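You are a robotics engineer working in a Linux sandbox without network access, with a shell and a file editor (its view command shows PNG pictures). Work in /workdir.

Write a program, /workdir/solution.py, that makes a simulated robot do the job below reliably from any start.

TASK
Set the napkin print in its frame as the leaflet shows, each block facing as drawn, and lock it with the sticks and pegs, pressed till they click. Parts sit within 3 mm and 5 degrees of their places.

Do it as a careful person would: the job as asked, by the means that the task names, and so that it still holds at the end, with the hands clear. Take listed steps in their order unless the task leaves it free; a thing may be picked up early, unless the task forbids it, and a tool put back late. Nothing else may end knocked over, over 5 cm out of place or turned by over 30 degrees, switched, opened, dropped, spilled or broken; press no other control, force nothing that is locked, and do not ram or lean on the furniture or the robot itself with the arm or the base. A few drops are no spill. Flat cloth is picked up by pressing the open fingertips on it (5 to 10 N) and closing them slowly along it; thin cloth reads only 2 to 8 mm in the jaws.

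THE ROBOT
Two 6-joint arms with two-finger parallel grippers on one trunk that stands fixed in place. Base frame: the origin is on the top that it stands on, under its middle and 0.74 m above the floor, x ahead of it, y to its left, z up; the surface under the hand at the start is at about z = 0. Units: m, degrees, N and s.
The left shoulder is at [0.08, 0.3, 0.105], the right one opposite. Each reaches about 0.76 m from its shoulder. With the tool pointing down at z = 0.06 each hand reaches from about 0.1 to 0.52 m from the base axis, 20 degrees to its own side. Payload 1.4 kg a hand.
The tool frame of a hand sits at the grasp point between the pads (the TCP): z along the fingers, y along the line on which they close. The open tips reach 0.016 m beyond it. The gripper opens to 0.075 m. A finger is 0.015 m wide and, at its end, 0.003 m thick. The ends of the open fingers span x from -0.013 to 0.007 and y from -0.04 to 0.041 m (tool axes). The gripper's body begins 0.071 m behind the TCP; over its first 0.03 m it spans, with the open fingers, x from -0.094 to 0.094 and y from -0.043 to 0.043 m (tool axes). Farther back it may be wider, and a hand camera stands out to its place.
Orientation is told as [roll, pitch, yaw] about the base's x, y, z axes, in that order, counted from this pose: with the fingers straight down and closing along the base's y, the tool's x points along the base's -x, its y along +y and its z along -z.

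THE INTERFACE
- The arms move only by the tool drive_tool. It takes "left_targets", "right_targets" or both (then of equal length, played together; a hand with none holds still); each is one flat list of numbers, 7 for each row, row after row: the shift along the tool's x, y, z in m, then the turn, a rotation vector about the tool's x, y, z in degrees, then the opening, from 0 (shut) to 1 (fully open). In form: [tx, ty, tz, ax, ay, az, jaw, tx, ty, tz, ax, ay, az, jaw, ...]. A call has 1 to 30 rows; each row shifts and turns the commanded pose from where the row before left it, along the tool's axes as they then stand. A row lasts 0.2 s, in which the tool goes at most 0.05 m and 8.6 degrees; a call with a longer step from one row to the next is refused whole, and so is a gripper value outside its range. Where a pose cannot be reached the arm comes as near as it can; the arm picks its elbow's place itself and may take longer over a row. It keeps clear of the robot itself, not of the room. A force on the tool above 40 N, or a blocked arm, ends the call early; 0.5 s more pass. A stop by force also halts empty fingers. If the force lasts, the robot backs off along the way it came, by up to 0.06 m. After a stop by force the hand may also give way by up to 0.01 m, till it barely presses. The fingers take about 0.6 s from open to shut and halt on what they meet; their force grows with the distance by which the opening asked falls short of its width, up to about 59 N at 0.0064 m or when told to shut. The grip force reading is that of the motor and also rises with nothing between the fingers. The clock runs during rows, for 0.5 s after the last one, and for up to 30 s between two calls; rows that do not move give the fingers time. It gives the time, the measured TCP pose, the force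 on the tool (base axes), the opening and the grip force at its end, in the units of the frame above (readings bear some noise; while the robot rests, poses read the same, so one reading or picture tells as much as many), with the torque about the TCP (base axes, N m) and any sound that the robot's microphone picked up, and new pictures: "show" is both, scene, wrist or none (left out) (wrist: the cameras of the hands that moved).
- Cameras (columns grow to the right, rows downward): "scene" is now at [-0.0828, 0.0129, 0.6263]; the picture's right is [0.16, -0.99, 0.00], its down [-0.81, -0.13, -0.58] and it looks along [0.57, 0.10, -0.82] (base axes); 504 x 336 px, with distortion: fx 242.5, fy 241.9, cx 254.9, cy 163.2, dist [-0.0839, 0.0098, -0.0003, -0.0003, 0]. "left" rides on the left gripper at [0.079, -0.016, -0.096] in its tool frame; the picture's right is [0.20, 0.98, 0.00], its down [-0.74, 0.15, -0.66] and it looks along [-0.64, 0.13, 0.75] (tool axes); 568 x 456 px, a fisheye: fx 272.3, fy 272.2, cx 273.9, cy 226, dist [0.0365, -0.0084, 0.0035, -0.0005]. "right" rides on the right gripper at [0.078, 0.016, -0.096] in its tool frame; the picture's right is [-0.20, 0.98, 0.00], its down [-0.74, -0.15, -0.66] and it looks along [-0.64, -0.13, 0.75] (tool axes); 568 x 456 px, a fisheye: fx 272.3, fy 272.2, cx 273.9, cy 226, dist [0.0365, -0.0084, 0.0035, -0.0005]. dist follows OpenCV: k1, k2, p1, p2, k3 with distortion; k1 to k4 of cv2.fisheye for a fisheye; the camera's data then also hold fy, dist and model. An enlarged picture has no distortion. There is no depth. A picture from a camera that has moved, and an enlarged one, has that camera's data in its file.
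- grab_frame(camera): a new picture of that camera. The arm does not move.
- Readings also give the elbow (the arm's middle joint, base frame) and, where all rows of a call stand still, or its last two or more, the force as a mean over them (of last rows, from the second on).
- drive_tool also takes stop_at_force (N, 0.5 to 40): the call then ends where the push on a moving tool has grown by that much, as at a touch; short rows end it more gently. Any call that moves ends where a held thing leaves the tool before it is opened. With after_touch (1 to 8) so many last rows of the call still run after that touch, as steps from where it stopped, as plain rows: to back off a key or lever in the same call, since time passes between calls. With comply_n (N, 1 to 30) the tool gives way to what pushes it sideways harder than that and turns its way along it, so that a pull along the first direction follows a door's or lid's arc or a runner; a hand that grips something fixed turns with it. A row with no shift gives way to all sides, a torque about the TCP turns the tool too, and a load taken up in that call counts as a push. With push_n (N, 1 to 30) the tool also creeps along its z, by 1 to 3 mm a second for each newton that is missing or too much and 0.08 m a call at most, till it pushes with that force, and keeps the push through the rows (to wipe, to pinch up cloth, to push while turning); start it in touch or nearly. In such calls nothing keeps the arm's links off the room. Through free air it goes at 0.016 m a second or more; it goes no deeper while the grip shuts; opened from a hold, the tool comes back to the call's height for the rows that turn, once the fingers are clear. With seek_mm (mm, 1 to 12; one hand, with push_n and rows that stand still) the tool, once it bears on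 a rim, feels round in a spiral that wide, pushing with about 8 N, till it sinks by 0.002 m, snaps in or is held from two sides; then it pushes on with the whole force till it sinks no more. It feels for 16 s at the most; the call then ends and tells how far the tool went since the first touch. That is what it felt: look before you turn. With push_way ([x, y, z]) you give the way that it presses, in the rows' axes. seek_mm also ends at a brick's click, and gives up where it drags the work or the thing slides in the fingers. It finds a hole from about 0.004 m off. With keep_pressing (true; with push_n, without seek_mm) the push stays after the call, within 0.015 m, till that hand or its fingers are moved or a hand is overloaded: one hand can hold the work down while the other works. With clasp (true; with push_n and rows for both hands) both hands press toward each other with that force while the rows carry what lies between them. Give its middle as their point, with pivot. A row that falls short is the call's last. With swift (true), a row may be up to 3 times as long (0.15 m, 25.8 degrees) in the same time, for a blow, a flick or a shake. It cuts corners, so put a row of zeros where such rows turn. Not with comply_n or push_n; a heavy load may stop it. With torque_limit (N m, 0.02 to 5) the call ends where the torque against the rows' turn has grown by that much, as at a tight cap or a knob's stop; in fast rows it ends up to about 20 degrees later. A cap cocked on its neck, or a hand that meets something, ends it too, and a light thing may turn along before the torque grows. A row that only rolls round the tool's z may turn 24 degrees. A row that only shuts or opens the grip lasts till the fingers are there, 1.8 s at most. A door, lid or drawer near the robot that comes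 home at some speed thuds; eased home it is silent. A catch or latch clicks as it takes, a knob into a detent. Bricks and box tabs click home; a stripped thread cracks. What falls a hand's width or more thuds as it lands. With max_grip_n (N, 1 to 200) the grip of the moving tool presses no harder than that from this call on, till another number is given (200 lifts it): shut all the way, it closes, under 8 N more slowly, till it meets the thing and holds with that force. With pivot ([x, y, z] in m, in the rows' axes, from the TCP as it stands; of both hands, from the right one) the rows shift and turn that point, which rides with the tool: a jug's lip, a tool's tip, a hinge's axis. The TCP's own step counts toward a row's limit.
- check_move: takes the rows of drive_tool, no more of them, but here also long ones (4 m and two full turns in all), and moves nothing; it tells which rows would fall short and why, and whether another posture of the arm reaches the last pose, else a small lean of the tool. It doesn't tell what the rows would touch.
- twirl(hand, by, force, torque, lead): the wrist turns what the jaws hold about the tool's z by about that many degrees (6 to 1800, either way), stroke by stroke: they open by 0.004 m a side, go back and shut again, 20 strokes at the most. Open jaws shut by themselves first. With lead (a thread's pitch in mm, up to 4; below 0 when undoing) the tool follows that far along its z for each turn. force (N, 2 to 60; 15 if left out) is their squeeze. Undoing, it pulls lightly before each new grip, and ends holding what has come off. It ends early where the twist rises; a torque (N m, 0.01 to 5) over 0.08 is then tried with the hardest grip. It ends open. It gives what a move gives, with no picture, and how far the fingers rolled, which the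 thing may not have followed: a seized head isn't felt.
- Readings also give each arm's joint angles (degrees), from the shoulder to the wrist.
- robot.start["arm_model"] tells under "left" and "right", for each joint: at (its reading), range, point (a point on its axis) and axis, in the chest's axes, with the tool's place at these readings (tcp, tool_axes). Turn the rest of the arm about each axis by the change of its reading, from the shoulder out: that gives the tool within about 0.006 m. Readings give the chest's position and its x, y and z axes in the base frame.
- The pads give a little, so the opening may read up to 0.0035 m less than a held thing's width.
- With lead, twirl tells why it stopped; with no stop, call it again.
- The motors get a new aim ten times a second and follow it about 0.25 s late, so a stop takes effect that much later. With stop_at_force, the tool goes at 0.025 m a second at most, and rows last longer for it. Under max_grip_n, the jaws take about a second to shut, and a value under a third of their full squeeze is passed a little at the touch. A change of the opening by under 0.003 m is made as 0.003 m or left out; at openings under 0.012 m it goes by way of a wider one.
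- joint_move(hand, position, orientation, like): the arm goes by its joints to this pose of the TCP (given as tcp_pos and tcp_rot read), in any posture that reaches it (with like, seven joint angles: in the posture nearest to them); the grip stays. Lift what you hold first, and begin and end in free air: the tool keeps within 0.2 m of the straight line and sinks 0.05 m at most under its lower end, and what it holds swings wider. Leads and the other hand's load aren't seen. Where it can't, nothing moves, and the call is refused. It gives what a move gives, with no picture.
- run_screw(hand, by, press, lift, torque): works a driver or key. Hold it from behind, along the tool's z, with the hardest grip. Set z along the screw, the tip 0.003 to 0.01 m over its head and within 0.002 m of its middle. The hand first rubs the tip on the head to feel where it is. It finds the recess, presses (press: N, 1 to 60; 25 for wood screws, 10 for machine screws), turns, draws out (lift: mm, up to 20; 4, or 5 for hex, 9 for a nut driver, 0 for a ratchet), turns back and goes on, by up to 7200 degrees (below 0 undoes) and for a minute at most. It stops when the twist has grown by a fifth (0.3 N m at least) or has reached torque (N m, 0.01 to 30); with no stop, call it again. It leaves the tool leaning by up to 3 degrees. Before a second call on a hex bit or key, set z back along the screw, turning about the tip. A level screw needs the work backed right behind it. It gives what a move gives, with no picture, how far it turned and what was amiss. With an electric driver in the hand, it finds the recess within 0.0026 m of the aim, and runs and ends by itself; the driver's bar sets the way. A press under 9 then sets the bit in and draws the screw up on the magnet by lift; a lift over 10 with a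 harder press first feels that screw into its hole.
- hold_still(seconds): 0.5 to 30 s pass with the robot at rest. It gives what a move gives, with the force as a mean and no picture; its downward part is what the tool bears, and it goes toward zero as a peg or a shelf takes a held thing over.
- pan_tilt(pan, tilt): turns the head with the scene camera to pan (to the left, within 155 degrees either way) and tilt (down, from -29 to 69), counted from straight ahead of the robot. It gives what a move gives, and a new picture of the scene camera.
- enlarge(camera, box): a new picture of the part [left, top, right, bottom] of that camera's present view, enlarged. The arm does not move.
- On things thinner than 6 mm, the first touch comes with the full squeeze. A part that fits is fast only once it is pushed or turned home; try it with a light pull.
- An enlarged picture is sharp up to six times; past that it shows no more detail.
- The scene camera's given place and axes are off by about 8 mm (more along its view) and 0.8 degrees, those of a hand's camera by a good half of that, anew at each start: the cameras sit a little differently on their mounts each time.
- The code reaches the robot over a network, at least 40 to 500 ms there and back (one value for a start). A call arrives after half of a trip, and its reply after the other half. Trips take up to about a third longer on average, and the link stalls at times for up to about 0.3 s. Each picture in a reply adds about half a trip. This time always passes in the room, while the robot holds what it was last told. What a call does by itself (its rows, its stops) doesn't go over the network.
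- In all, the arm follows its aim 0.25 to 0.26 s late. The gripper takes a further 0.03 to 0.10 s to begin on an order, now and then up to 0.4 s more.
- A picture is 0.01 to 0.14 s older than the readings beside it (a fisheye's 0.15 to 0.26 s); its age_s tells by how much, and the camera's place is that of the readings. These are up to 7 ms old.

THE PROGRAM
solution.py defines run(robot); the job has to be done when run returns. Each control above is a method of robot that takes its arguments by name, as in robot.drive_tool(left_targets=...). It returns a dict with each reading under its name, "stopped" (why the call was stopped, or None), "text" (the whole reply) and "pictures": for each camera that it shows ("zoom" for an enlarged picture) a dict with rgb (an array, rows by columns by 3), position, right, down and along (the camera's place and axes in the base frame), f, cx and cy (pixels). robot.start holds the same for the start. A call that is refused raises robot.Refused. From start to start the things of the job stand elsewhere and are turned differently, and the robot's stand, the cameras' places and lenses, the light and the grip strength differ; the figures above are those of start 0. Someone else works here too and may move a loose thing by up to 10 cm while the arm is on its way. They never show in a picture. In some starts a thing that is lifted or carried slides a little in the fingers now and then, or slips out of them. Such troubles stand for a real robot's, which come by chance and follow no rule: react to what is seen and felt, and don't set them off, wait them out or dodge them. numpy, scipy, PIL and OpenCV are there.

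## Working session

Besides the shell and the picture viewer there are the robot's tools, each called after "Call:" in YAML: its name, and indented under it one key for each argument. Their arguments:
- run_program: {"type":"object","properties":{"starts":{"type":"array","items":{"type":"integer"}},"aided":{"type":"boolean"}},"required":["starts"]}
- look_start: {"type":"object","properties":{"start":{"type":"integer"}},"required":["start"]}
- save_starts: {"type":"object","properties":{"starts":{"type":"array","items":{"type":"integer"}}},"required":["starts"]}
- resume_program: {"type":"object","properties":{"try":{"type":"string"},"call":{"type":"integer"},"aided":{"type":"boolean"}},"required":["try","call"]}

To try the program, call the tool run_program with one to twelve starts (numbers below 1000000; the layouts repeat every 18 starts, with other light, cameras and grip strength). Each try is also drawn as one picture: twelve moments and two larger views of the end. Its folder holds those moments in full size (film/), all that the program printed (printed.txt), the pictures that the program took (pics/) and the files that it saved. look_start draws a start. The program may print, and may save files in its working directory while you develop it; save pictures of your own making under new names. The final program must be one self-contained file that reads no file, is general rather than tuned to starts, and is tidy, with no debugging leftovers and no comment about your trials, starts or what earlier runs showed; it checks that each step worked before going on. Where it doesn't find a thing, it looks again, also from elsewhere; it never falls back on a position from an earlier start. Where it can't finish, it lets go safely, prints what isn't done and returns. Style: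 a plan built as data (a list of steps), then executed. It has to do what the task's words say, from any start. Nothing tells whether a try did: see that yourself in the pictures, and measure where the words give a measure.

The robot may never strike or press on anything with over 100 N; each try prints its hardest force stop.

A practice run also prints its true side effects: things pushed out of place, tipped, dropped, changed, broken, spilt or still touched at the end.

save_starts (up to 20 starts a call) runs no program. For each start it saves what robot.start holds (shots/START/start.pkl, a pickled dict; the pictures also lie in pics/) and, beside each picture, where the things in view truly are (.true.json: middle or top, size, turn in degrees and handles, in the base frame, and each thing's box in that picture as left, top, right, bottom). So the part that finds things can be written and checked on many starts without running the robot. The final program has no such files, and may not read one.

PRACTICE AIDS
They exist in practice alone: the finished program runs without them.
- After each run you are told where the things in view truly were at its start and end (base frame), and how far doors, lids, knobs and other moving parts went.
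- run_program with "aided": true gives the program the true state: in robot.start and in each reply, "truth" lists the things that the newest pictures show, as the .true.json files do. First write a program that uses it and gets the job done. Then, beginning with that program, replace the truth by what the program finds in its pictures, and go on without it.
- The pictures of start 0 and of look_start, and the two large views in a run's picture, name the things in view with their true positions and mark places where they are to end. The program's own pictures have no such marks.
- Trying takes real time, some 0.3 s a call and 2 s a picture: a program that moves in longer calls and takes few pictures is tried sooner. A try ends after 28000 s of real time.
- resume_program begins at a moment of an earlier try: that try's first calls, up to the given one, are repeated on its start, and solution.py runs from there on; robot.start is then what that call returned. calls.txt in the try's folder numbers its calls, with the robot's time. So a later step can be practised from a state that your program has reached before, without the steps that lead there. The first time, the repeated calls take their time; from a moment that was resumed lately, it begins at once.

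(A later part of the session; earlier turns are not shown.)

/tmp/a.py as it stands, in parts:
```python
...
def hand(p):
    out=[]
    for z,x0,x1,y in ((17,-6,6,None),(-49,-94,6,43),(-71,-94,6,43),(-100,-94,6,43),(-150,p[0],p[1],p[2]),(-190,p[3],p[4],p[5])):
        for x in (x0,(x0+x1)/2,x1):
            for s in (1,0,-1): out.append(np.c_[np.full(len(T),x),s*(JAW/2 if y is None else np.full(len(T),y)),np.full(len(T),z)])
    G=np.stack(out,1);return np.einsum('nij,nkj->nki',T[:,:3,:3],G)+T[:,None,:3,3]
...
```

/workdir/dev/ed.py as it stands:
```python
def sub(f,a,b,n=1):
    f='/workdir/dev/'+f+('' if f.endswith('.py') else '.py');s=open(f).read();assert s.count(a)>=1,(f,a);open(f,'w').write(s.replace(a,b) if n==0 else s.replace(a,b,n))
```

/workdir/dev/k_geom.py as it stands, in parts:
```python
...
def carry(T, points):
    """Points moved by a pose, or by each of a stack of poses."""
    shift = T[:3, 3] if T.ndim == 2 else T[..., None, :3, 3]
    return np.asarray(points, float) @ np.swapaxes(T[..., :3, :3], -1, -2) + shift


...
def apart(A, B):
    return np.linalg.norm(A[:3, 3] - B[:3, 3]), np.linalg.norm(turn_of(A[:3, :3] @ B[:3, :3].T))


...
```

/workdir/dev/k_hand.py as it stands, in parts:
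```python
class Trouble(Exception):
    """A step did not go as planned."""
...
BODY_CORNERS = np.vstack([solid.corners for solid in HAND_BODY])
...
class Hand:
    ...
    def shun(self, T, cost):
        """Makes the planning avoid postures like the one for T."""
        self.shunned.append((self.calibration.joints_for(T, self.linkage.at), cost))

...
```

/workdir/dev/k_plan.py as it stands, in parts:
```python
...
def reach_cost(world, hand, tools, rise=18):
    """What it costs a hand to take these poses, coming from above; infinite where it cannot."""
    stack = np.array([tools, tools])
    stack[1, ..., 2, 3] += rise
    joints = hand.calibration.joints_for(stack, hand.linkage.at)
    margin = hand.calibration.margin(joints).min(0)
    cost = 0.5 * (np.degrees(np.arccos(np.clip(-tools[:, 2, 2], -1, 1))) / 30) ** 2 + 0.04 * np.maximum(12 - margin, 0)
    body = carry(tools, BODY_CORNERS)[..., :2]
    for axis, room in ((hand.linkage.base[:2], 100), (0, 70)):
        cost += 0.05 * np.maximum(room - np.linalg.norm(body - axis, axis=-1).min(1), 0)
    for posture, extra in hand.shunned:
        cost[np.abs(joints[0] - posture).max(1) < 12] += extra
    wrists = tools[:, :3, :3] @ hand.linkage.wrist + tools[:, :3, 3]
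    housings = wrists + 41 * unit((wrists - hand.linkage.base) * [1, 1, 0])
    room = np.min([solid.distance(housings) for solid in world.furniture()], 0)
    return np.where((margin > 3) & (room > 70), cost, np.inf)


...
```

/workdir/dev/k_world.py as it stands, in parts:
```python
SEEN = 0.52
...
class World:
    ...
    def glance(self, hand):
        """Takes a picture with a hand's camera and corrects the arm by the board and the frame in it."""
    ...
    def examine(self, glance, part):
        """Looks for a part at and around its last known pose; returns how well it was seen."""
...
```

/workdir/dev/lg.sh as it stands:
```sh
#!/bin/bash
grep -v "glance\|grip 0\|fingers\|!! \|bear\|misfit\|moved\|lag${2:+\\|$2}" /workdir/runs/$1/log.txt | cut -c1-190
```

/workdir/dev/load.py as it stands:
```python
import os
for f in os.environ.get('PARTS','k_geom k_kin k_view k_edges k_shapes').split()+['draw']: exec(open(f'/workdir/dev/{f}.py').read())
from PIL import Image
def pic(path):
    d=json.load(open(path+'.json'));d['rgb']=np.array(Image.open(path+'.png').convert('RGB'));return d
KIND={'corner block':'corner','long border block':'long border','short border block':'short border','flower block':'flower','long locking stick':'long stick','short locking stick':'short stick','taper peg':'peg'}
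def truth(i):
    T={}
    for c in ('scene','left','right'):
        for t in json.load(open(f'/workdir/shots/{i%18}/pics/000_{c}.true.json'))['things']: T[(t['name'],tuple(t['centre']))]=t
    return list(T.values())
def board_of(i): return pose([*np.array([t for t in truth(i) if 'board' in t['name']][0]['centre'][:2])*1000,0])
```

```bash
cd /workdir; cat dev/k_job.py
```

```text
class Arms:
    """Gets the two arms about, one at a time, and looks with them and with the head."""

    OVERHEAD = 55.0

    def __init__(self, robot):
        self.robot, self.world, self.busy, self.scene = robot, None, None, None
        self.hands = [Hand(robot, "left"), Hand(robot, "right")]

    def outline(self, hand):
        points = gripper_points(round(hand.jaw if hand.held is None else hand.width))
        return points if hand.held is None else np.vstack([points, carry(hand.grip, hand.held.shape.skin[::3])])

    def ascent(self, hand, T, height):
        return hand.ascent(T, max(0, height - carry(T, self.outline(hand))[:, 2].min()))

    def make_way(self, hand):
        if self.busy is not hand:
            self.park()

    def claim(self, hand, opening, *poses):
        """Readies an empty hand, and tells whether it can work at some poses; one where it cannot is shunned."""
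        self.make_way(hand)
        if hand.jaw != opening:
            hand.open(opening)
        for T in poses:
            if not hand.gets_to(T):
                hand.shun(T, np.inf)
                return False
        return True

    def travel(self, hand, T, tremble=False):
        self.make_way(hand)
        self.busy = hand
        self.fly(hand, T, tremble)

    def fly(self, hand, T, tremble=False):
        """Up, over everything that lies about, and down again."""
        obstacles, ways = self.world.obstacles(but=hand.held), []
        for tucked, height in itertools.product((False, True), (self.OVERHEAD, self.OVERHEAD + 30)):
            up, descent = hand.way(self.ascent(hand, hand.goal, height), 14), self.ascent(hand, T, height)[::-1]
            over, down = hand.posture(descent[0]), hand.way(descent, 14)
            stops = [up[-1], *[hand.tucked(end) for end in (up[-1], over) if tucked], over]
            across = [joints for a, b in zip(stops, stops[1:]) for joints in hand.swing_to(a, b)]
            tools = np.array([hand.calibration.tool(joints) for joints in across])
            ways.append((clearance(carry(tools, self.outline(hand)), obstacles).min(), up + across, down))
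            if ways[-1][0] > 10:
                break
        _, across, down = max(ways, key=lambda way: way[0])
        hand.play(across)
        hand.catch_up()
        hand.play(down, tremble)

    @staticmethod
    def parking(hand):
        outward = turn(math.copysign(100, hand.linkage.base[1]) * Z)
        return pose(hand.linkage.base + outward @ (320, 0, 130), outward @ DOWN)

    def park(self):
        if self.busy:
            self.fly(self.busy, self.parking(self.busy))
        self.busy = None

    def clear_view(self):
        """Parks both arms before anything is known of the room: they are drawn in first, and only then swung out."""
        for hand in self.hands:
            parked = hand.posture(self.parking(hand))
            stops = [hand.wanted, hand.tucked(hand.wanted), hand.tucked(parked), parked]
            hand.play([joints for a, b in zip(stops, stops[1:]) for joints in hand.swing_to(a, b)])
            hand.anchor()

    def choose(self, tools, costs, opening, room, purpose, later=()):
        """Which hand is to take which of some tool poses: the cheapest within reach that has so much room around it.

        `later` holds further lists of poses that the hand has to go on to.
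        """
        stages, costs = np.array([tools, *later]), np.array(costs, float)
        while len(left := np.flatnonzero(np.isfinite(costs))):
            totals = np.full((len(self.hands), len(costs)), np.inf)
            for total, hand in zip(totals, self.hands):
                total[left] = np.max([reach_cost(self.world, hand, stage[left]) for stage in stages], 0) + 0.4 * (hand is not self.busy)
            costs[np.isinf(totals).all(0)] = np.inf
            cheapest = np.argsort(costs + totals.min(0))[:200]
            costs[cheapest[room_for(stages[0, cheapest], [opening] * len(cheapest), self.world.obstacles()) <= room]] = np.inf
            for best in cheapest[np.isfinite(costs[cheapest])][:1]:
                if self.claim(hand := self.hands[totals[:, best].argmin()], opening, *stages[:, best]):
                    return hand, best
        raise Trouble(f"no hand can get there to {purpose}")

    def overview(self, pan):
        """One sharp view of the table, joined from enlarged pictures of the scene camera."""
        whole = self.scene = View(self.robot.pan_tilt(pan=pan, tilt=58)["pictures"]["scene"])
        tile = np.array([128, 85])
        table = whole.pixels(carry(inv(whole.pose), [(x, y, 0) for x in (50, 590) for y in (-620, 0, 620)]))
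        low, high = np.maximum(table.min(0), 6), np.minimum(table.max(0), whole.size - 6)
        starts = [np.linspace(a, b - size, math.ceil((b - a - 6) / (size - 6))).round() for a, b, size in zip(low, high, tile)]
        boxes = [[int(v) for v in (*corner, *(corner + tile))] for corner in itertools.product(*starts)]
        return mosaic([self.robot.enlarge(camera="scene", box=box)["pictures"]["zoom"] for box in boxes])

    def survey(self, pan=0):
        """Parks the arms and brings what is known of the table up to date."""
        self.park()
        for aside in (0, 15, -15):
            view = self.overview(pan + aside)
            if (seen := find_board(view)) is not None:
                break
        else:
            raise Trouble("the board with the frame is not to be seen")
        world = self.world = self.world or World(board_on_table(view.pose, seen))
        world.head = world.board @ inv(seen)
        glance = Glance(view, world.head)
        search = Search(glance)
        if world.leaflet is None:
            world.leaflet = find_leaflet(world, search)
        world.parts = [part for part in world.parts if world.still_there(glance, part)]
        find_parts(world, glance, search)

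    def close_up(self, hand):
        """The scene camera's sharpest glance at the frame, with a hand in front of it."""
        world = self.world
        expected = inv(world.head) @ world.frame
        middle = self.scene.pixels(carry(expected, -15 * X))
        view = View(self.robot.enlarge(camera="scene", box=[round(v) for v in (*middle - (42, 28), *middle + (42, 28))])["pictures"]["zoom"])
        glance = Glance(view, world.head, blinds=hand.fingers())
        found = fit(view, FRAME, expected, spread(2, 0.1), world.screens(glance, landmarks=False), (5, 3))
        glance.camera, glance.match = world.frame @ inv(found.pose), found.match
        return glance

    def calibrate(self, hand):
        """Learns where a hand's camera sits and how the arm errs, from its fingers and from views of the frame."""
        base, side, sightings = hand.linkage.base, np.sign(hand.linkage.base[1]), []
        for bearing, radius in ((-70, 190), (0, 200), (45, 260)):
            axes = turn(side * bearing * Z)
            self.travel(hand, pose(base + axes @ (radius, 0, 85), turn(-side * 30 * Z) @ axes @ DOWN))
            sightings.append(find_fingers(hand))
            if sightings[-1].match > 0.75:
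                break
        hand.mount = max(sightings, key=lambda found: found.match).pose
        toward = self.world.frame[:3, 3] * [1, 1, 0] - base
        axes, reach = turn(heading(toward) * Z), min(np.linalg.norm(toward), 380)
        views = (((-30, 0, 110), 0, 10, 0), ((0, 0, 80), 80, 0, 0), ((0, 0, 80), -80, 0, 0), ((-60, 0, 80), 0, 35, 0),
                 ((-20, 50, 85), 0, 0, 30), ((-20, -50, 85), 20, 0, -30))
        good = 0
        for at, yaw, pitch, roll in views * 2:
            self.travel(hand, pose(base + axes @ (at + reach * X), axes @ turn(yaw * Z) @ turn(-pitch * Y) @ turn(roll * X) @ DOWN))
            good += self.world.glance(hand).match > 0
            if good == len(views):
                return
        raise Trouble(f"the {hand.side} hand's camera does not find the frame")

    def prepare(self):
        self.clear_view()
        self.survey()
        for hand in self.hands:
            self.calibrate(hand)
        shifts = [hand.calibration.base() for hand in self.hands]
        self.world.robot = [solid.moved(T) for solid, T in zip(ROBOT_STAND, [np.mean(shifts, 0), *shifts])]

    def look_at(self, point, facing):
        """A hand camera's glance at a point, from as near to the direction `facing` as the arms allow."""
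        ways = [turn(yaw * Z) @ turn(lean * Y) @ DOWN for yaw in range(0, 360, 20) for lean in (-30, -15, 0, 15, 30)]
        tools = [pose(point, R) @ pose((back, 0, -75)) for R in ways for back in (0, 50)]
        squarely = unit(carry(np.array(tools), [self.hands[0].mount[:3, 3]])[:, 0] - point) @ facing
        hand, best = self.choose(tools, np.where(squarely > 0.3, -4 * squarely, np.inf), WIDE_OPEN, 10, "look")
        self.travel(hand, tools[best])
        return self.world.glance(hand)

    def look_for(self, kind):
        """Searches the table anew, with the head and then with the hands, until a loose part of a kind turns up."""
        def found():
            return any(part.kind == kind and part.step is None for part in self.world.parts)

        for pan in (0, 20, -20):
            self.survey(pan)
            if found():
                return
        for y, x in itertools.product(range(-480, 481, 120), (150, 0, -170)):
            with contextlib.suppress(Trouble):
                glance = self.look_at(carry(self.world.board, (x, y, 20)), Z)
                find_parts(self.world, glance, Search(glance))
            if found():
                return
        raise Defeat(f"no {kind} is to be found")


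class Job(Arms):
    """The skills, from carrying one part to setting the whole print."""

    GRIP = 55

    # Taking and leaving.

    def pick(self, part, hop):
        """Takes a part as planned; returns False if the plan turns out not to fit."""
        hand, planned, wide = hop.hand, part.pose, min(hop.width + 24, WIDE_OPEN)
        if not self.claim(hand, wide, part.pose @ hop.grasp, hop.release @ hop.grasp):
            return False
        self.travel(hand, part.pose @ hop.grasp @ pose(-50 * Z))
        for opening, back in ((wide, 22), (hop.width + Route.PICK_GAP, 0)):
            if self.world.examine(self.world.glance(hand), part) < SEEN:
                raise Trouble(f"the {part.kind} is not where it was")
            distance, rotation = apart(part.pose, planned)
            if distance > 6 or rotation > 8:
                return False
            hand.jaw = opening
            hand.settle(part.pose @ hop.grasp @ pose(-back * Z))
        hand.open(0, max_grip_n=self.GRIP)
        if not hop.width - 4.5 < hand.width < hop.width + 2:
            raise Trouble(f"the grip on the {part.kind} reads {hand.width:.1f} mm")
        expected = inv(hop.grasp)
        hand.held, hand.taken_at = part, part.pose
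        hand.grip = pose((inv(hand.tool) @ part.pose)[:3, 3] * [1, 0, 1] + expected[1, 3] * Y, expected)
        return True

    def check_grip(self, hand):
        """Looks at the frame and at the part in the fingers, and corrects both the arm and the grip by that."""
        glance, part = self.world.glance(hand), hand.held
        tool = glance.camera @ inv(hand.mount)

        def sighting(shift=0 * X, spin=0):
            start = tool @ turned(shifted(hand.grip, shift), spin * Y, TIP * Z)
            return self.world.locate(glance, part, start, (2.5, 0.4, 2.5), (0.8, 4, 0.8), axes=tool[:3, :3])

        found = sighting()
        if found.match < 0.68:
            slides = itertools.product((0 * X, 6 * X, -6 * X, 5 * Z, -5 * Z), (0, -10, 10))
            other = max((sighting(*slide) for slide in slides), key=lambda other: other.match)
            found = other if other.match > found.match + 0.12 else found
        if found.match < (0.35 if "stick" in part.kind else 0.45):
            raise Trouble(f"the {part.kind} has slipped")
        hand.grip, part.pose = inv(tool) @ found.pose, found.pose
        return found.match

    def let_go(self, hand, rest, gap, away):
        hand.held.pose, hand.held = rest, None
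        hand.open(hand.width + 1 + Route.RELEASE_GAP)
        if gap > Route.RELEASE_GAP:
            hand.open(hand.width + gap - Route.RELEASE_GAP)
        hand.move(shifted(hand.goal, away), step=8)

    def put_down(self, hand, release, rest):
        part = hand.held
        self.travel(hand, shifted(release, 20 * Z) @ inv(hand.grip))
        self.check_grip(hand)
        hand.settle(shifted(release, 1 * Z) @ inv(hand.grip))
        hand.move(shifted(release, -1.5 * Z) @ inv(hand.grip), step=2)
        self.let_go(hand, rest, 14, -45 * hand.goal[:3, 2])
        if self.world.examine(self.world.glance(hand), part) < SEEN:
            raise Trouble(f"the {part.kind} does not lie where it was put")

    def sweep(self, part):
        """Pushes a part that no hand can take out into the open with the shut fingertips."""
        world, middle = self.world, part.pose[:3, 3]
        outline, ground = carry(part.pose, part.shape.skin), world.ground(middle)
        others = [solid for solid in world.obstacles(but=part) if solid.corners[:, 2].max() > outline[:, 2].min() + 3]
        leanings = [turn(lean * turn(a * Z) @ X) for lean in (15, 30, 45, 55) for a in range(0, 360, 45)]
        attitudes = [R @ turn(yaw * Z) @ DOWN for R in (np.eye(3), *leanings) for yaw in range(0, 360, 30)]
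        tools, costs, strokes = [], [], []
        for way in turn(np.outer(range(0, 360, 15), Z)) @ X:
            shifts = np.outer(np.arange(0, 81, 5), way)
            room = clearance(outline + shifts[:, None], others, 25.0)
            free = np.logical_and.accumulate((room > min(room[0], 8) - 0.5) & world.within_bounds((middle + shifts) * [1, 1, 0]))
            elbow_room = clearance((middle + shifts)[:, None], world.robot + world.furniture(), 110.0)
            gains = free * (room + elbow_room / 2 + np.minimum(np.linalg.norm(middle + shifts, axis=1), 350) / 10)
            if gains[best := gains.argmax()] > gains[0] + 5:
                tip = middle * [1, 1, 0] + ((outline - middle) @ way).min() * way + (ground + min(8, middle[2] - ground)) * Z
                for aside in (0, 6, -6):
                    tools += [pose(tip - 9 * way + aside * np.cross(Z, way), R) @ pose(-TIP * Z) for R in attitudes]
                    costs += [abs(aside) / 12 - gains[best] / 15] * len(attitudes)
                    strokes += [shifts[best] + 6 * way] * len(attitudes)
        halfway, ends = ([shifted(T, share * stroke) for T, stroke in zip(tools, strokes)] for share in (0.4, 1))
        hand, best = self.choose(tools, costs, 0, 2, f"take the {part.kind}", (halfway, ends))
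        self.travel(hand, tools[best] @ pose(-35 * Z))
        world.glance(hand)
        hand.settle(tools[best])
        hand.move(ends[best], shifted(ends[best], -5 * unit(strokes[best])), step=4)
        self.survey()

    def recover(self):
        """Puts back what is still held, frees the fingers, and looks over the table."""
        if hand := self.busy:
            hand.play(hand.swing_to(hand.wanted, hand.joints, 8))
            if hand.held and hand.width > 5:
                with contextlib.suppress(Trouble):
                    self.fly(hand, shifted(hand.taken_at, Z) @ inv(hand.grip))
                hand.held.pose = hand.tool @ hand.grip
            hand.held = None
            if hand.jaw == 0 and hand.width > 3:
                hand.open(hand.width + 6)
            self.park()
            hand.anchor()
        if self.world:
            self.survey()

    # Setting parts in the frame.

    def packed(self, step):
        """A part's place as the parts already set allow it."""
        T, half = step.pose, np.abs(step.pose[:3, :3]) @ SHAPES[step.kind].half
        for part in self.world.parts:
            if part.step not in (None, step) and part.kind != "peg":
                due, now = (carry(P, part.shape.corners) for P in (part.step.pose, inv(self.world.frame) @ part.pose))
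                beyond = due.min(0) - step.pose[:3, 3] - half
                beside = np.abs(due.mean(0) - step.pose[:3, 3]) - half - np.ptp(due, axis=0) / 2
                for axis in (0, 1):
                    if abs(beyond[axis]) < 2 and beside[1 - axis] < 2:
                        T[axis, 3] = min(T[axis, 3], now[:, axis].min() - half[axis])
        return T

    def goals(self, step):
        """Where a part may be let go: at its place, or a finger's breadth short of it."""
        if step.kind == "peg":
            return [Drop(self.world.frame @ step.pose @ pose(axes=turn(yaw * Z))) for yaw in range(0, 360, 15)]
        place = self.packed(step)
        gaps = {"long stick": [(7, 0), (9, 0)], "short stick": [(0, 8.5), (0, 10)]}.get(step.kind, [(0, 0), (8, 0), (0, 8)])
        return [Drop(self.world.frame @ shifted(place, (-x, -y, 0)) @ pose(axes=R), None, (x + y) / 10)
                for x, y in gaps for R in step.likenesses()]

    def lower_block(self, step, hand, release):
        """Lowers a block or a stick a little clear of its neighbours and slides it up to them."""
        frame = self.world.frame
        free = np.abs((inv(frame) @ release)[:2, 3] - self.packed(step)[:2, 3]) < 4
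        slide = frame[:3, :2] @ free
        entry = shifted(release, -3.5 * slide)
        self.come_down(hand, entry, 27, 2)
        path = [shifted(entry, 1.2 * Z), shifted(release, 1.2 * Z + 2.5 * slide), shifted(release, -1.5 * Z + slide)]
        hand.move(*[T @ inv(hand.grip) for T in path], step=2)

    def lower_long_stick(self, step, hand, release):
        """The stick just fits between the walls: one end goes in first, up to its wall, and then the other."""
        for way in (self.world.frame[:3, 1], -self.world.frame[:3, 1]):
            entry = turned(shifted(release, 11 * (Z - way)), 7 * np.cross(Z, way))
            self.come_down(hand, entry, 27, 3)
            path = [shifted(entry, 2 * Z + 19 * way), shifted(release, 8 * way + Z), shifted(release, 5 * way - 2 * Z), shifted(release, -2 * Z)]
            hand.move(*[T @ inv(hand.grip) for T in path], step=2)
            if hand.height_over(release) < 2.2:
                return
        raise Trouble(f"the {step.name} does not go down between the walls")

    def sight_peg(self, hand, height_known=False):
        """Corrects the grip by the scene camera, since the hand's own camera tells the peg's distance only roughly."""
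        part = hand.held
        part.pose = T = hand.tool @ hand.grip
        glance, sight = self.close_up(hand), unit((T - hand.tool @ hand.mount)[:3, 3])
        axes, doubt, starts = turn(swing(Z, sight)), (0.8, 0.8, 4), np.outer(range(-6, 7, 2), sight)
        if height_known:
            axes, doubt, starts = np.eye(3), (2, 2, 0.2), 1.5 * np.array([0 * X, X, -X, Y, -Y])
        found = max((self.world.locate(glance, part, shifted(T, start), doubt, 1.5, (5, 3), axes, T) for start in starts),
                    key=lambda other: other.match)
        if found.match > 0.42 and glance.match > 0.4:
            hand.grip = inv(hand.tool) @ found.pose
        return found.match

    def lower_peg(self, step, hand, release):
        """Touches the floor beside the hole, takes aim from there, and feels for the hole with the peg's pilot, and presses."""
        toward = self.world.frame[:3, :3] @ -nearest_axis((step.x, step.y, 0))
        along = np.cross(Z, toward)

        def at(inward, aside, up):
            return shifted(release, inward * toward + aside * along + up * Z) @ inv(hand.grip)

        def borne_down(T):
            hand.bear(-12 * Z, hand.posture(T), tremble=True)
            return hand.tool[2, 3]

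        self.travel(hand, at(-2.2, 0, 32), tremble=True)
        self.check_grip(hand)
        hand.settle(at(-2.2, 0, 24))
        self.sight_peg(hand)
        hand.settle(at(-2.2, 8, 13))
        hand.move(at(-2.2, 8, 1), step=2)
        if not 2 < hand.height_over(release) < 12:
            raise Trouble(f"the {step.name} does not touch the floor where it should")
        touching = shifted(hand.tool, -Z)
        floor = borne_down(touching)
        hand.bear(-2 * Z, hand.posture(touching))
        hand.grip = inv(hand.tool) @ shifted(hand.tool @ hand.grip, (PILOT - hand.height_over(release)) * Z)
        self.sight_peg(hand, height_known=True)
        hand.heard, rise = "", [touching, shifted(touching, 4 * Z)]
        spots = [(2.3 * x + 1.15 * (y % 2), 2.0 * y) for x, y in itertools.product(range(-2, 3), range(-2, 3))]
        for x, y in sorted(spots, key=lambda spot: math.hypot(spot[0] + 0.5, 1.3 * spot[1]))[:14]:
            inward, aside = np.array([toward, along]) @ self.world.frame[:3, :2] @ (x, y)
            hand.move(*rise, step=3)
            hand.settle(at(inward, aside, PILOT + 3))
            hand.move(at(inward, aside, PILOT - 1), step=2)
            rise = [hand.goal, at(inward - 2, aside, PILOT + 3)]
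            if borne_down(hand.goal) < floor - 0.9 or "snap" in hand.heard:
                hand.held.locked = hand.press(rise[0])
                return
        hand.move(*rise, at(-2.5, 0, PILOT + 5), step=3)
        raise Trouble(f"the {step.name} does not find its hole")

    def come_down(self, hand, entry, high, low):
        """Brings the held part down over a pose, correcting by a look at two heights."""
        self.travel(hand, shifted(entry, (high + 2) * Z) @ inv(hand.grip), tremble=True)
        self.check_grip(hand)
        hand.settle(shifted(entry, high * Z) @ inv(hand.grip))
        hand.settle(shifted(entry, low * Z) @ inv(hand.grip))
        self.check_grip(hand)

    def set_in(self, step, hand, release):
        part = hand.held
        {"peg": self.lower_peg, "long stick": self.lower_long_stick}.get(step.kind, self.lower_block)(step, hand, release)
        rest = shifted(release, 3 * Z * (not part.locked)) if step.kind == "peg" else self.world.rested(part.kind, hand.tool @ hand.grip)
        self.let_go(hand, rest, Route.RELEASE_GAP, 30 * Z)
        part.step, part.pushes = step, 0
        if step.kind != "peg":
            self.check_place(hand, part, step)
        elif not part.locked:
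            raise Trouble(f"the {step.name} does not click")

    def check_place(self, hand, part, step):
        part.step = None
        if self.world.examine(self.world.glance(hand), part) < SEEN or not self.belongs(part, step):
            raise Trouble(f"the {step.name} is not in its place")
        part.step = step

    def misfit(self, part, step):
        """How far a part is from a step's place: x, y, z and the angle."""
        now, due = inv(self.world.frame) @ part.pose, step.pose
        rotation = min(apart(now, due @ pose(axes=R))[1] for R in step.likenesses())
        return np.append(now[:3, 3] - due[:3, 3], angle(now[:3, 2], Z) if step.kind == "peg" else rotation)

    def belongs(self, part, step):
        """Whether a part stands so near a step's place that pushing or pressing will bring it home."""
        x, y, z, rotation = self.misfit(part, step)
        if step.kind == "peg":
            return math.hypot(x, y) < 7 and z < 6.5 and rotation < 22
        return -14 < x < 3 and -14 < y < 3 and z < 2.5 and rotation < 18

    def push(self, part, axis):
        """Pushes a part home along one of the frame's axes with the shut fingertips."""
        frame, way = self.world.frame, self.world.frame[:3, axis]
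        across, place = np.cross(Z, way), frame @ part.step.pose
        rear, home = ((carry(T, part.shape.corners) @ way).min() for T in (part.pose, place))
        touch = part.pose[:3, 3] * [1, 1, 0] + (rear - 3 - part.pose[:3, 3] @ way) * way
        if part.kind == "long stick":
            touch += HOLES[0, 1] * frame[:3, 1]
        tools, costs = [], []
        for height, side, roll, lean, gap in itertools.product((5, 11.5), (1, -1), (12, 22), range(-30, 31, 10), (3, 1.8)):
            axes = turn(-roll * across) @ turn(lean * way) @ np.column_stack([side * across, side * way, -Z])
            tip = touch + (BOARD_TOP + FLOOR + height + 6 * abs(math.sin(math.radians(lean)))) * Z
            tools.append(pose(tip - gap * way - TIP * axes[:, 2], axes))
            costs.append(height / 12 - gap / 10)
        part.pushes += 1
        hand, best = self.choose(tools, costs, 0, 1.2, f"push the {part.step.name}")
        start = tools[best]
        self.travel(hand, shifted(start, 24 * Z), tremble=True)
        self.world.glance(hand)
        hand.settle(start)
        end = shifted(start, (home - 3 - carry(start, TIP * Z) @ way) * way)
        hand.move(end, step=2)
        hand.bear((5 if "stick" in part.kind else 2) * way)
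        hand.play(hand.swing_to(hand.wanted, hand.posture(shifted(hand.tool, -2 * way)), 6))
        hand.move(shifted(hand.goal, 30 * Z - 3 * way), step=8)
        part.pose = shifted(pose(part.pose[:3, 3], nearest_like(part.pose, place)), -self.misfit(part, part.step)[axis] * way)
        self.check_place(hand, part, part.step)

    def press(self, part):
        """Takes a peg that stands loose in its hole by the head and presses it until it clicks."""
        home = self.world.frame @ part.step.pose
        ways = [turn(yaw * Z) @ turn(lean * Y) @ DOWN for yaw in range(0, 360, 15) for lean in (0, -10, -20)]
        tools = [pose(carry(home, 15 * Z), R) @ pose(-TIP * Z) for R in ways]
        hand, best = self.choose(tools, np.zeros(len(ways)), 34, 1, f"press the {part.step.name}")
        hand.heard, seated = "", tools[best]
        self.travel(hand, shifted(seated, 35 * Z), tremble=True)
        self.world.glance(hand)
        hand.settle(shifted(seated, 3 * Z))
        hand.open(0, max_grip_n=self.GRIP)
        part.locked = hand.width > 15 and hand.press(hand.tool)
        hand.open(34)
        hand.move(shifted(hand.goal, 35 * Z), step=8)
        if not part.locked:
            hand.shun(seated, 0.4)
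            raise Trouble(f"the {part.step.name} does not click")
        part.pose = home

    # Working through the plan.

    def fetch(self, step):
        """Carries a part for a step one leg of its way to the frame."""
        loose = [part for part in self.world.parts if part.kind == step.kind and part.step is None]
        for part in loose:
            if self.belongs(part, step):
                part.step = step
                return
        if not loose:
            return self.look_for(step.kind)
        goals = self.goals(step)
        hops = [(hop, part) for part in loose if (hop := Route(self.world, self.hands, part, goals).first_hop())]
        if not hops:
            return self.sweep(loose[0])
        hop, part = min(hops, key=lambda option: option[0].cost - 10 * self.world.in_frame(option[1].pose[:3, 3]))
        if not part.ink_known and part.looks < 4:
            part.looks += 1
            with contextlib.suppress(Trouble):
                return self.world.examine(self.look_at(part.pose[:3, 3], part.pose[:3, 2]), part)
        taking = part.pose @ hop.grasp
        try:
            if self.pick(part, hop):
                if hop.rest is None:
                    self.set_in(step, hop.hand, hop.release)
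                else:
                    self.put_down(hop.hand, hop.release, hop.rest)
        except Trouble:
            hop.hand.shun(taking, 0.8)
            raise

    def next_action(self, step):
        """What a step still needs, as a function to call; None once it is done."""
        part = self.world.part_for(step)
        if part is None:
            return lambda: self.fetch(step)
        if step.kind == "peg":
            return None if part.locked else lambda: self.press(part)
        later = PLAN[PLAN.index(step) + 1:]
        shut_in = [other for other in later if self.world.part_for(other) and (other.kind == "peg" or "stick" not in step.kind)]
        short = -self.misfit(part, step)[:2] * {"short stick": [0.3, 1], "long stick": [1, 0]}.get(step.kind, 1)
        if shut_in or part.pushes >= 3 or short.max() < (0.9 if "stick" in step.kind else 2.8):
            return None
        return lambda: self.push(part, short.argmax())

    def is_done(self, step):
        part = self.world.part_for(step)
        return part is not None and (part.locked if step.kind == "peg" else np.all(np.abs(self.misfit(part, step)) < (3, 3, 3, 5)))

    def work(self, plan):
        troubles, upset = collections.Counter(), False
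        for _ in range(150):
            action = self.recover if upset else next(filter(None, map(self.next_action, plan)), None)
            if action is None:
                return
            try:
                action()
                upset = False
            except (Trouble, self.robot.Refused) as trouble:
                troubles[str(trouble)] += 1
                if troubles.total() > 20 or troubles[str(trouble)] > 5:
                    break
                print(f"Trying again: {trouble}.")
                upset = True
        raise Defeat("too many attempts have failed")
```

```bash
cd /workdir; cat dev/x1.py; cat dev/ed.py; cat dev/rp.py; cat dev/mk.sh; ls runs | tail -15
```

```text
import pickle, time, traceback, os
np.set_printoptions(suppress=True,precision=1,linewidth=170)
NP=[0];LOG=open('log.txt','w');CALLS=[0]
def say(*a): print(*a,file=LOG,flush=True)
def show(W,g,name=''):
    k=2 if g.view.size[0]<700 else 1;im=cv2.resize(g.view.rgb,None,fx=k,fy=k,interpolation=cv2.INTER_CUBIC);back=inv(g.camera)
    items=[(s,T,(0,255,0),W.screens(g,landmarks=False)) for s,T in W.landmarks()]+[(p.shape,p.pose,(0,255,255),W.screens(g,[p])) for p in W.parts]
    for shape,T,col,sc in items:
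        rows,_=visible_edges(g.view,shape,back@T,sc)
        for u in g.view.pixels(carry(back@T,rows[:,POINT])): cv2.circle(im,tuple(np.rint(((u+.5)*k-.5)*16).astype(int)),12,col,-1,cv2.LINE_AA,4)
    NP[0]+=1;cv2.imwrite(f'v{NP[0]:03d}.jpg',im[...,::-1]);return f'v{NP[0]:03d}'
def snap(J):
    r=J.robot;J.robot=None
    for h in J.hands: h.robot=None;h.reply={k:v for k,v in h.reply.items() if k!='pictures'}
    def flat(o):
        if isinstance(o,Part): return ('Part',{**o.__dict__,'step':PLAN.index(o.step) if o.step else None})
        return o
    W=J.world
    d=dict(head=W.head,scene={k:v for k,v in J.scene.__dict__.items() if k not in ('rgb','log','valid')},board=W.board,robot=[s.corners for s in W.robot],leaflet=W.leaflet.corners,parts=[flat(p) for p in W.parts],busy=J.hands.index(J.busy) if J.busy else None,
      hands=[dict(state=h.calibration.state,cover=h.calibration.cover,mount=h.mount,joints=h.joints,wanted=h.wanted,lead=h.lead,aim=h.aim,jaw=h.jaw,width=h.width,shunned=h.shunned) for h in J.hands],link=LINK[0])
    pickle.dump(d,open(f's{CALLS[0]:04d}.pkl','wb'));J.robot=r
    for h in J.hands: h.robot=r
LINK=[None]
LIMIT=520
class Enough(BaseException): pass
class Spy:
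    def __init__(s,r): s.r=r;s.start=r.start;s.Refused=r.Refused;s.keys=set(r.start);LINK[0]={k:v for k,v in r.start.items()}
    def __getattr__(s,n):
        def f(**k):
            try: x=getattr(s.r,n)(**k)
            except s.Refused as e: CALLS[0]+=1;say('      REFUSED',CALLS[0],n,e);raise
            CALLS[0]+=1
            if n=='check_move' and 'every row' not in x['text'] and 'would meet' not in x['text']: say('      check',CALLS[0],x['text'][:230])
            for key in set(x)-s.keys:
                if not any(w in key for w in ('mean','joints allow','would fall short',' times; ','taken','every row','stopped in row','stops so far')): say('      NEW',CALLS[0],key,str(x[key])[:150])
            if x['stopped']: say('      STOP',CALLS[0],x['stopped'])
            if CALLS[0]>=LIMIT: raise Enough
            return x
        return f
def wrapf(owner,name,after):
    f=getattr(owner,name) if not isinstance(owner,dict) else owner[name]
    def g(*a,**k):
        pre=after(None,*a,**{n:v for n,v in k.items() if n in ('tremble',)}) 
        try: r=f(*a,**k)
        except BaseException as e: say('   !!',name,repr(e));raise
        if pre: pre(r)
        return r
    setattr(owner,name,g) if not isinstance(owner,dict) else owner.__setitem__(name,g)
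def _gl(_,W,h):
    t=h.tool
    def p(g): W.last=g;say('      glance',h.side[0],CALLS[0],round(g.match,2),difference(h.tool,t))
    return p
def _ex(_,W,g,p):
    T=p.pose;return lambda m:say('    examine',p.kind,round(m,2),difference(p.pose,T),'' if p.ink_known else 'ink?',show(W,g))
def _cg(_,J,h):
    T=h.grip;return lambda m:say('    grip',round(m,2),difference(h.grip,T),'w',round(h.width,1),show(J.world,J.world.last))
def _pick(_,J,p,hop):
    T=p.pose@hop.grasp;say('  pick',p.kind,hop.hand.side,'cost',round(hop.cost,1),'at',p.pose[:3,3],'lean',round(angle(T[:3,2],-Z)),round(angle((hop.release@hop.grasp)[:3,2],-Z)),'tip',carry(T,TIP*Z)[2].round(1),'to',(inv(J.world.frame)@hop.release)[:3,3],'final' if hop.rest is None else 'stage')
def _cp(_,J,h,p,step): return lambda r:say('    misfit',step.name,J.misfit(p,step))
def _fetch(_,J,step): snap(J);say('FETCH',step.name,'call',CALLS[0],'t',max(h.reply['time'] for h in J.hands),'cpu',round(time.process_time()))
def _push(_,J,p,*a): snap(J);say('PUSH',p.step.name,a,'call',CALLS[0])
def _fp(_,W,g,s): return lambda r:say('SURVEY',CALLS[0],'missing',dict(W.missing()),'placed',sum(p.step is not None for p in W.parts),show(W,g))
def _bear(_,h,f,post=None,**k):
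    post=h.wanted if post is None else post
    return lambda r:say('      bear',f,'tip off',carry(h.tool,TIP*Z)-carry(h.calibration.tool(post),TIP*Z),'force',h.force,h.heard,(inv(JOB[0].world.frame)@h.tool@h.grip)[:3,3] if h.held else '',h.tool[2,3].round(1))
def _ff(_,h): return lambda r:say('  fingers',round(r.match,2))
def _mv(_,h,*P,**k):
    return lambda r:(say('      moved',difference(h.tool,P[-1])) if h.held and h.held.kind in('peg','long stick') and h.tool[2,3]<80 else None)
def _pl(_,h,P,tremble=False):
    P=list(P);w=P[-1] if P else h.wanted
    return lambda r:(say('        tremble',CALLS[0],np.array2string(h.joints-w,precision=2),difference(h.tool,h.calibration.tool(w))[:3],'q',w.round()) if tremble and VERBOSE else None)
VERBOSE=False
def _st(h,T,*a,f=Hand.settle,**k):
    try: f(h,T,*a,**k)
    except Trouble: say('   settle off',CALLS[0],difference(h.tool,T),'q',h.joints,'want',h.posture(T),h.reply['text'][:300].replace('\n',' '));raise
Hand.settle=_st
def _gt(_,h,T): return lambda r:None if r else say('  barred',h.side,T[:3,3],h.calibration.joints_for(T,h.linkage.at).round())
def _ho(_,h,T): return lambda r:say('      height over',round(r,1),(h.tool@h.grip-T)[:2,3])
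def _sh(_,h): return lambda r:h.held and say('      shaken',h.tool[2,3].round(1),(inv(JOB[0].world.frame)@h.tool@h.grip)[:3,3])
JOB=[None]
def _cu(_,J,h): return lambda g:setattr(J.world,'last',g)
def _sp(_,J,h,*a):
    T=h.tool@h.grip
    def p(m): h.held.pose=h.tool@h.grip;say('    sight',round(m,2),round(J.world.last.match,2),difference(h.held.pose,T),show(J.world,J.world.last))
    return p
def _sw(_,J,p): say('SWEEP',p.kind,p.pose[:3,3],'call',CALLS[0])
def _ch(_,J,tools,costs,*a): return lambda r:say('    chose',r[0].side,a[2],carry(tools[r[1]],TIP*Z),'z',tools[r[1]][:3,2]*100,'y',tools[r[1]][:3,1]*100,round(costs[r[1]],1))
def _an(_,h):
    T=h.tool;return lambda r:say('    anchor',h.side,CALLS[0],difference(T,h.goal),'->',difference(h.tool,h.goal))
def _cup(_,h): say('      lag',np.array(apart(h.tool,h.goal)))
for o,n,a in ((Hand,'catch_up',_cup),(Job,'sweep',_sw),(Arms,'choose',_ch),(Hand,'anchor',_an),(Arms,'close_up',_cu),(Job,'sight_peg',_sp),(Hand,'height_over',_ho),(Hand,'gets_to',_gt),(Hand,'play',_pl),(World,'glance',_gl),(World,'examine',_ex),(Job,'check_grip',_cg),(Job,'pick',_pick),(Job,'check_place',_cp),(Job,'fetch',_fetch),(Job,'push',_push),(Job,'press',_push),(globals(),'find_parts',_fp),(Hand,'bear',_bear),(globals(),'find_fingers',_ff),(Hand,'shun',lambda _,h,T,c:None)): wrapf(o,n,a)
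_run=run;RESUME='/workdir/runs/036_start220/s0427.pkl'
def restore(J):
    d=pickle.load(open(RESUME,'rb'));CALLS[0]=int(RESUME[-8:-4]);W=J.world=World(d['board']);W.robot=[Solid(c) for c in d['robot']];W.leaflet=Solid(d['leaflet'])
    W.parts=[Part(**{**p,'step':None if p['step'] is None else PLAN[p['step']]}) for _,p in d['parts']];J.busy=None if d['busy'] is None else J.hands[d['busy']]
    W.head,J.scene=d.get('head'),d.get('scene') and View.__new__(View)
    if J.scene: J.scene.__dict__.update(d['scene'])
    else: J.pending=True
    for h,x in zip(J.hands,d['hands']):
        h.calibration.state,h.calibration.cover=x.pop('state'),x.pop('cover');h.__dict__.update(x)
def _w(J,plan,f=Job.work):
    JOB[0]=J
    pass
    f(J,plan)
Job.work=_w
def run(robot):
    r=Spy(robot)
    if RESUME: r.start=LINK[0]=pickle.load(open(RESUME,'rb'))['link'];Job.prepare=restore
    try: _run(r)
    except Enough: pass
    except Exception: say(traceback.format_exc());raise
    print('calls',CALLS[0],'cpu',round(time.process_time()))
def sub(f,a,b,n=1):
    f='/workdir/dev/'+f+('' if f.endswith('.py') else '.py');s=open(f).read();assert s.count(a)>=1,(f,a);open(f,'w').write(s.replace(a,b) if n==0 else s.replace(a,b,n))
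"""offline replay: J=state(run,call); g=seen(J,run,picname,width)"""
import os,pickle,json,glob
os.environ['PARTS']='k_geom k_kin k_view k_edges k_shapes k_hand k_world k_find k_plan k_steps k_job'
exec(open('/workdir/dev/load.py').read())
np.set_printoptions(suppress=True,precision=1,linewidth=170)
class Fake:
    class Refused(Exception): pass
    def __init__(s,start): s.start=start;s.next=None
    def grab_frame(s,camera): return {'pictures':{camera:s.next}}
    def check_move(s,**k): return {'text':''}
def state(run,call):
    d=pickle.load(open(f'/workdir/runs/{run}/s{call:04d}.pkl','rb'));J=Job(Fake(d['link']))
    W=J.world=World(d['board']);W.robot=[Solid(c) for c in d['robot']];W.leaflet=Solid(d['leaflet'])
    W.parts=[Part(**{**p,'step':None if p['step'] is None else PLAN[p['step']]}) for _,p in d['parts']];J.busy=None if d['busy'] is None else J.hands[d['busy']]
    W.head=d.get('head')
    for h,x in zip(J.hands,d['hands']):
        h.nominal=h.mount;h.calibration.state,h.calibration.cover=x.pop('state'),x.pop('cover');h.__dict__.update(x)
    return J
def seen(J,path,width):
    p=pic(path);h=J.hands['right' in os.path.basename(path)];q=h.linkage.inverse(View(p).pose@inv(h.nominal))
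    h.calibration.moved(q-h.joints);h.joints=q;h.width=width;J.robot.next=p
    return J.world.glance(h)
def show(W,g,name,k=2):
    im=cv2.resize(g.view.rgb,None,fx=k,fy=k,interpolation=cv2.INTER_CUBIC);back=inv(g.camera)
    items=[(s,T,(0,255,0),W.screens(g,landmarks=False)) for s,T in W.landmarks()]+[(p.shape,p.pose,(0,255,255),W.screens(g,[p])) for p in W.parts]
    for shape,T,col,sc in items:
        rows,_=visible_edges(g.view,shape,back@T,sc)
        for u in g.view.pixels(carry(back@T,rows[:,POINT])): cv2.circle(im,tuple(np.rint(((u+.5)*k-.5)*16).astype(int)),12,col,-1,cv2.LINE_AA,4)
    cv2.imwrite(name,im[...,::-1])
#!/bin/bash
cd /workdir/dev; cat $(for f in "$@"; do echo $f.py; done) > ../solution.py; python -m py_compile ../solution.py && rm -rf ../__pycache__
030_start206
030_start213
031_start206
032_start206
033_start206
034_start206
035_start206
036_start218
036_start219
036_start220
036_start223
037_start220
038_start220
039_start220
040_start220
```

```bash
cd /workdir; cp -r dev bak/b; cat > /tmp/e.py <<'EOF'
from ed import sub
sub('k_job','''            if self.world.examine(self.world.glance(hand), part) < SEEN:
                raise Trouble(f"the {part.kind} is not where it was")
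            distance, rotation = apart(part.pose, planned)
            if distance > 6 or rotation > 8:
                return False
''','''            glance = self.world.glance(hand)
            if self.world.examine(glance, part) < SEEN:
                raise Trouble(f"the {part.kind} is not where it was")
            distance, rotation = apart(part.pose, planned)
            if distance > 6 or rotation > 8:
                hand.shun(planned @ hop.grasp, 0.2 if glance.match else 1.0)
                return False
''')
sub('k_plan','''    body = carry(tools, BODY_CORNERS)[..., :2]
''','''    cost += 0.02 * np.maximum(75 - (tools @ hand.mount)[:, 2, 3], 0)
    body = carry(tools, BODY_CORNERS)[..., :2]
''')
EOF
PYTHONPATH=/workdir/dev python /tmp/e.py; dev/lg.sh 036_start219 'chose' | tail -70
```

```text
    examine flower 0.9 [ 0.   0.   0.2  0.  -0.   0. ]  v027
    examine flower 0.91 [ 1.6 -0.7  0.3 -0.  -0.  -0.2]  v029
FETCH flower call 211 t 419.2 cpu 61
  pick flower left cost 3.1 at [262.7 -66.1  20.9] lean 0 0 tip 16.4 to [ 5.5 13.5 21.5] final
    examine flower 0.95 [-0.1  0.5 -0.   0.  -0.  -0.1]  v030
    examine flower 0.95 [-0.1 -0.   0.  -0.  -0.   0.1]  v031
    examine flower 0.9 [-0.4  1.1  0.1 -0.1 -0.   0.4]  v034
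PUSH flower (np.int64(0),) call 239
    examine flower 0.85 [ 0.3 -0.6 -0.1 -0.   0.   0.1]  v035
FETCH right border call 250 t 495.6 cpu 63
  pick short border right cost 3.2 at [365.4 -45.2  20.6] lean 0 0 tip 16.1 to [ 13.5 -54.5  21.5] final
    examine short border 0.81 [0.5 0.1 0.  0.  0.  0.7]  v036
    examine short border 0.83 [-0.2  0.   0.   0.  -0.  -0.2]  v037
    examine short border 0.79 [ 0.2 -0.7 -0.   0.   0.   1.8]  v040
PUSH right border (np.int64(1),) call 279
    examine short border 0.82 [ 0.3  0.2 -0.   0.   0.  -0.5]  v041
FETCH near left corner call 292 t 575.8 cpu 64
  pick corner right cost 5.0 at [193.3 164.1  19.1] lean 45 15 tip 20.5 to [-30.5  73.5  21.5] final
    examine corner 0.76 [-0.3  1.   0.  -1.  -0.1  0.4]  v042
    examine corner 0.8 [ 0.1  0.7 -0.4 -0.4  1.   1.6]  v043
    examine corner 0.84 [ 0.2  0.1 -0.1 -0.  -0.  -0.5]  v046
PUSH near left corner (np.int64(0),) call 318
    examine corner 0.84 [ 0.3 -0.2  0.  -0.  -0.  -0.8]  v047
FETCH near border call 331 t 651.0 cpu 70
  pick long border left cost 3.1 at [375.1 259.9  20.6] lean 0 0 tip 16.1 to [-30.5  13.5  21.5] final
    examine long border 0.88 [-0.1 -0.5  0.1 -0.  -0.  -0.2]  v048
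    examine long border 0.89 [ 0.1 -0.1  0.1  0.  -0.1  0.1]  v049
    examine long border 0.86 [-0.5  0.5  0.  -0.1 -0.   0.2]  v052
PUSH near border (np.int64(0),) call 359
    examine long border 0.9 [ 0.4 -0.7 -0.1 -0.  -0.  -0.1]  v053
FETCH near right corner call 370 t 729.6 cpu 72
    examine corner 0.78 [ -0.5   0.3   0.2  70.9 -55.4   2.2]  v054
FETCH near right corner call 375 t 740.4 cpu 74
  pick corner left cost 8.5 at [497.2 300.2  11.8] lean 15 15 tip 7.4 to [ -70.  -225.    11.8] stage
    examine corner 0.84 [ 0.4 -0.8 -0.  -0.  -0.  -1. ]  v055
    examine corner 0.9 [ 0.1 -0.7  0.   0.   0.   0.6]  v056
    examine corner 0.77 [-0.2  1.2  0.  -0.  -0.   1.3]  v058
FETCH near right corner call 398 t 784.6 cpu 77
  pick corner left cost 6.3 at [ 230.8 -124.1   20.8] lean 45 45 tip 22.3 to [-22.5 -54.5  21.5] final
      NEW 402 left hand out of reach, approached as far as the arm can row 2 (row 2: the arm would meet the robot's body; short by 0.01 m and 0.0 degrees)
    examine corner 0.78 [ 0.7  0.5 -0.1  0.   0.  -1.8]  v059
   settle off 404 [ 0.2  2.5 11.3  0.3  0.   0. ] q [ 92.   39.3  84.9  58.2 137.7 -86.5] want [ 92.   40.6  85.4  56.1 137.7 -86.5] time: 796.7 left_tcp_pos: [0.1981, -0.1195, 0.0682] left_
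    anchor left 408 [-2.8  0.6 11.8 -0.7 -0.2  0.2] -> [-0.8  0.4 -1.3 -0.3 -0.1  0. ]
    anchor left 410 [-1.   0.1 -1.5 -0.4 -0.1  0. ] -> [-1.   0.1 -1.5 -0.4 -0.1  0. ]
SURVEY 419 missing {} placed 8 v060
FETCH near right corner call 419 t 812.8 cpu 88
  pick corner right cost 6.5 at [ 231.5 -123.6   20.8] lean 45 45 tip 22.2 to [-22.5 -54.5  21.5] final
    examine corner 0.78 [ 0.  -1.   0.  -0.   0.   0.2]  v061
    examine corner 0.76 [-0.3 -0.3  0.  -0.   0.   0.3]  v062
    examine corner 0.69 [-2.8 -0.3 -0.   1.9 90.1 -1.5] ink? v065
    anchor right 452 [-0.3 -1.   1.4  0.1  0.5  0.1] -> [ 0.6 -0.9  0.3  0.2  0.3  0.2]
SURVEY 461 missing {} placed 8 v066
FETCH near right corner call 461 t 904.8 cpu 99
SWEEP corner [275.1  45.4  30.5] call 461
SURVEY 470 missing {} placed 8 v067
FETCH near right corner call 470 t 904.8 cpu 109
SWEEP corner [275.1  45.4  30.5] call 470
SURVEY 479 missing {} placed 8 v068
FETCH near right corner call 479 t 904.8 cpu 121
SWEEP corner [275.1  45.4  30.5] call 479
SURVEY 488 missing {} placed 8 v069
FETCH near right corner call 488 t 904.8 cpu 131
SWEEP corner [275.1  45.4  30.5] call 488
SURVEY 497 missing {} placed 8 v070
FETCH near right corner call 497 t 904.8 cpu 142
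SWEEP corner [275.1  45.4  30.5] call 497
SURVEY 506 missing {} placed 8 v071
FETCH near right corner call 506 t 904.8 cpu 152
SWEEP corner [275.1  45.4  30.5] call 506
SURVEY 515 missing {} placed 8 v072
```

```bash
cd /workdir; grep -n "long stick\|SURVEY\|Trying" runs/036_start218/log.txt | cut -c1-170 | head -60; cat runs/036_start218/printed.txt
```

```text
3:SURVEY 17 missing {} placed 0 v001
299:FETCH long stick call 484 t 865.1 cpu 86
302:  pick long stick left cost 9.5 at [490.   47.4   4.9] lean 0 70 tip 2.9 to [  5.  344.   10.2] stage
305:    examine long stick 0.71 [ 0.4 -0.  10.3 -6.6  1.1  1. ]  v074
306:FETCH long stick call 494 t 885.8 cpu 90
307:  pick long stick left cost 9.4 at [490.3  47.3  15.3] lean 7 70 tip 4.9 to [  5.  344.   10.2] stage
310:    examine long stick 0.76 [ -0.2   0.5 -10.3   1.7  10.3 178.8]  v075
311:FETCH long stick call 499 t 891.9 cpu 94
312:  pick long stick left cost 9.5 at [490.1  47.9   5. ] lean 0 70 tip 3.0 to [  5.  344.   10.2] stage
315:    examine long stick 0.67 [ 0.1 -0.9  0.   0.   0.   0.8]  v076
317:    examine long stick 0.81 [   1.5    2.6   -0.    -0.     0.  -179.4]  v077
318:FETCH long stick call 508 t 908.1 cpu 101
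319:  pick long stick left cost 9.5 at [491.8  49.6   5. ] lean 0 70 tip 3.0 to [  5.  344.   10.2] stage
322:    examine long stick 0.78 [-0.4 -1.5 10.  -6.3  0.8 -0.4]  v078
323:FETCH long stick call 513 t 914.4 cpu 105
324:  pick long stick left cost 9.4 at [491.4  48.2  15. ] lean 6 70 tip 5.1 to [  5.  344.   10.2] stage
327:    examine long stick 0.74 [ 0.7 -0.3  1.8 -1.5 -0.5  0.2]  v079
329:    examine long stick 0.77 [0.2 0.5 0.6 0.5 0.9 0.1]  v080
334:    examine long stick 0.99 [ 1.9  0.4 -0.1 -0.1 -0.1  0.4]  v082
335:FETCH long stick call 543 t 972.0 cpu 109
336:  pick long stick left cost 3.2 at [294.5 394.8  17.9] lean 0 0 tip 15.9 to [-48.7   0.   18.9] final
339:    examine long stick 0.75 [-8.  -2.4 -0.1  0.   0.2 -0.1]  v083
340:FETCH long stick call 548 t 978.2 cpu 110
341:  pick long stick left cost 3.2 at [286.5 392.4  17.9] lean 0 0 tip 15.9 to [-48.7   0.   18.9] final
344:    examine long stick 0.81 [-0.  -0.2  0.1  0.  -0.   0.1]  v084
346:    examine long stick 0.79 [-0.1 -0.  -0.1  0.   0.1 -0. ]  v085
354:    examine long stick 0.72 [ 0.5  1.1  0.1 -0.   0.   0.5]  v088
355:    misfit long stick [-7.   0.9  0.1  0.6]
356:PUSH long stick (np.int64(0),) call 574
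357:    chose left push the long stick [226.7  64.8  30.4] z [ 20.8  -0.2 -97.8] y [97.8 -0.7 20.8] 0.7
362:    examine long stick 0.72 [ 0.4 -0.3 -0.1 -0.  -0.  -0.5]  v089
363:    misfit long stick [ 0.4  0.6 -0.   0.5]
548:SURVEY 876 missing {} placed 13 v123
The print is set and locked.
calls 876 cpu 177
```

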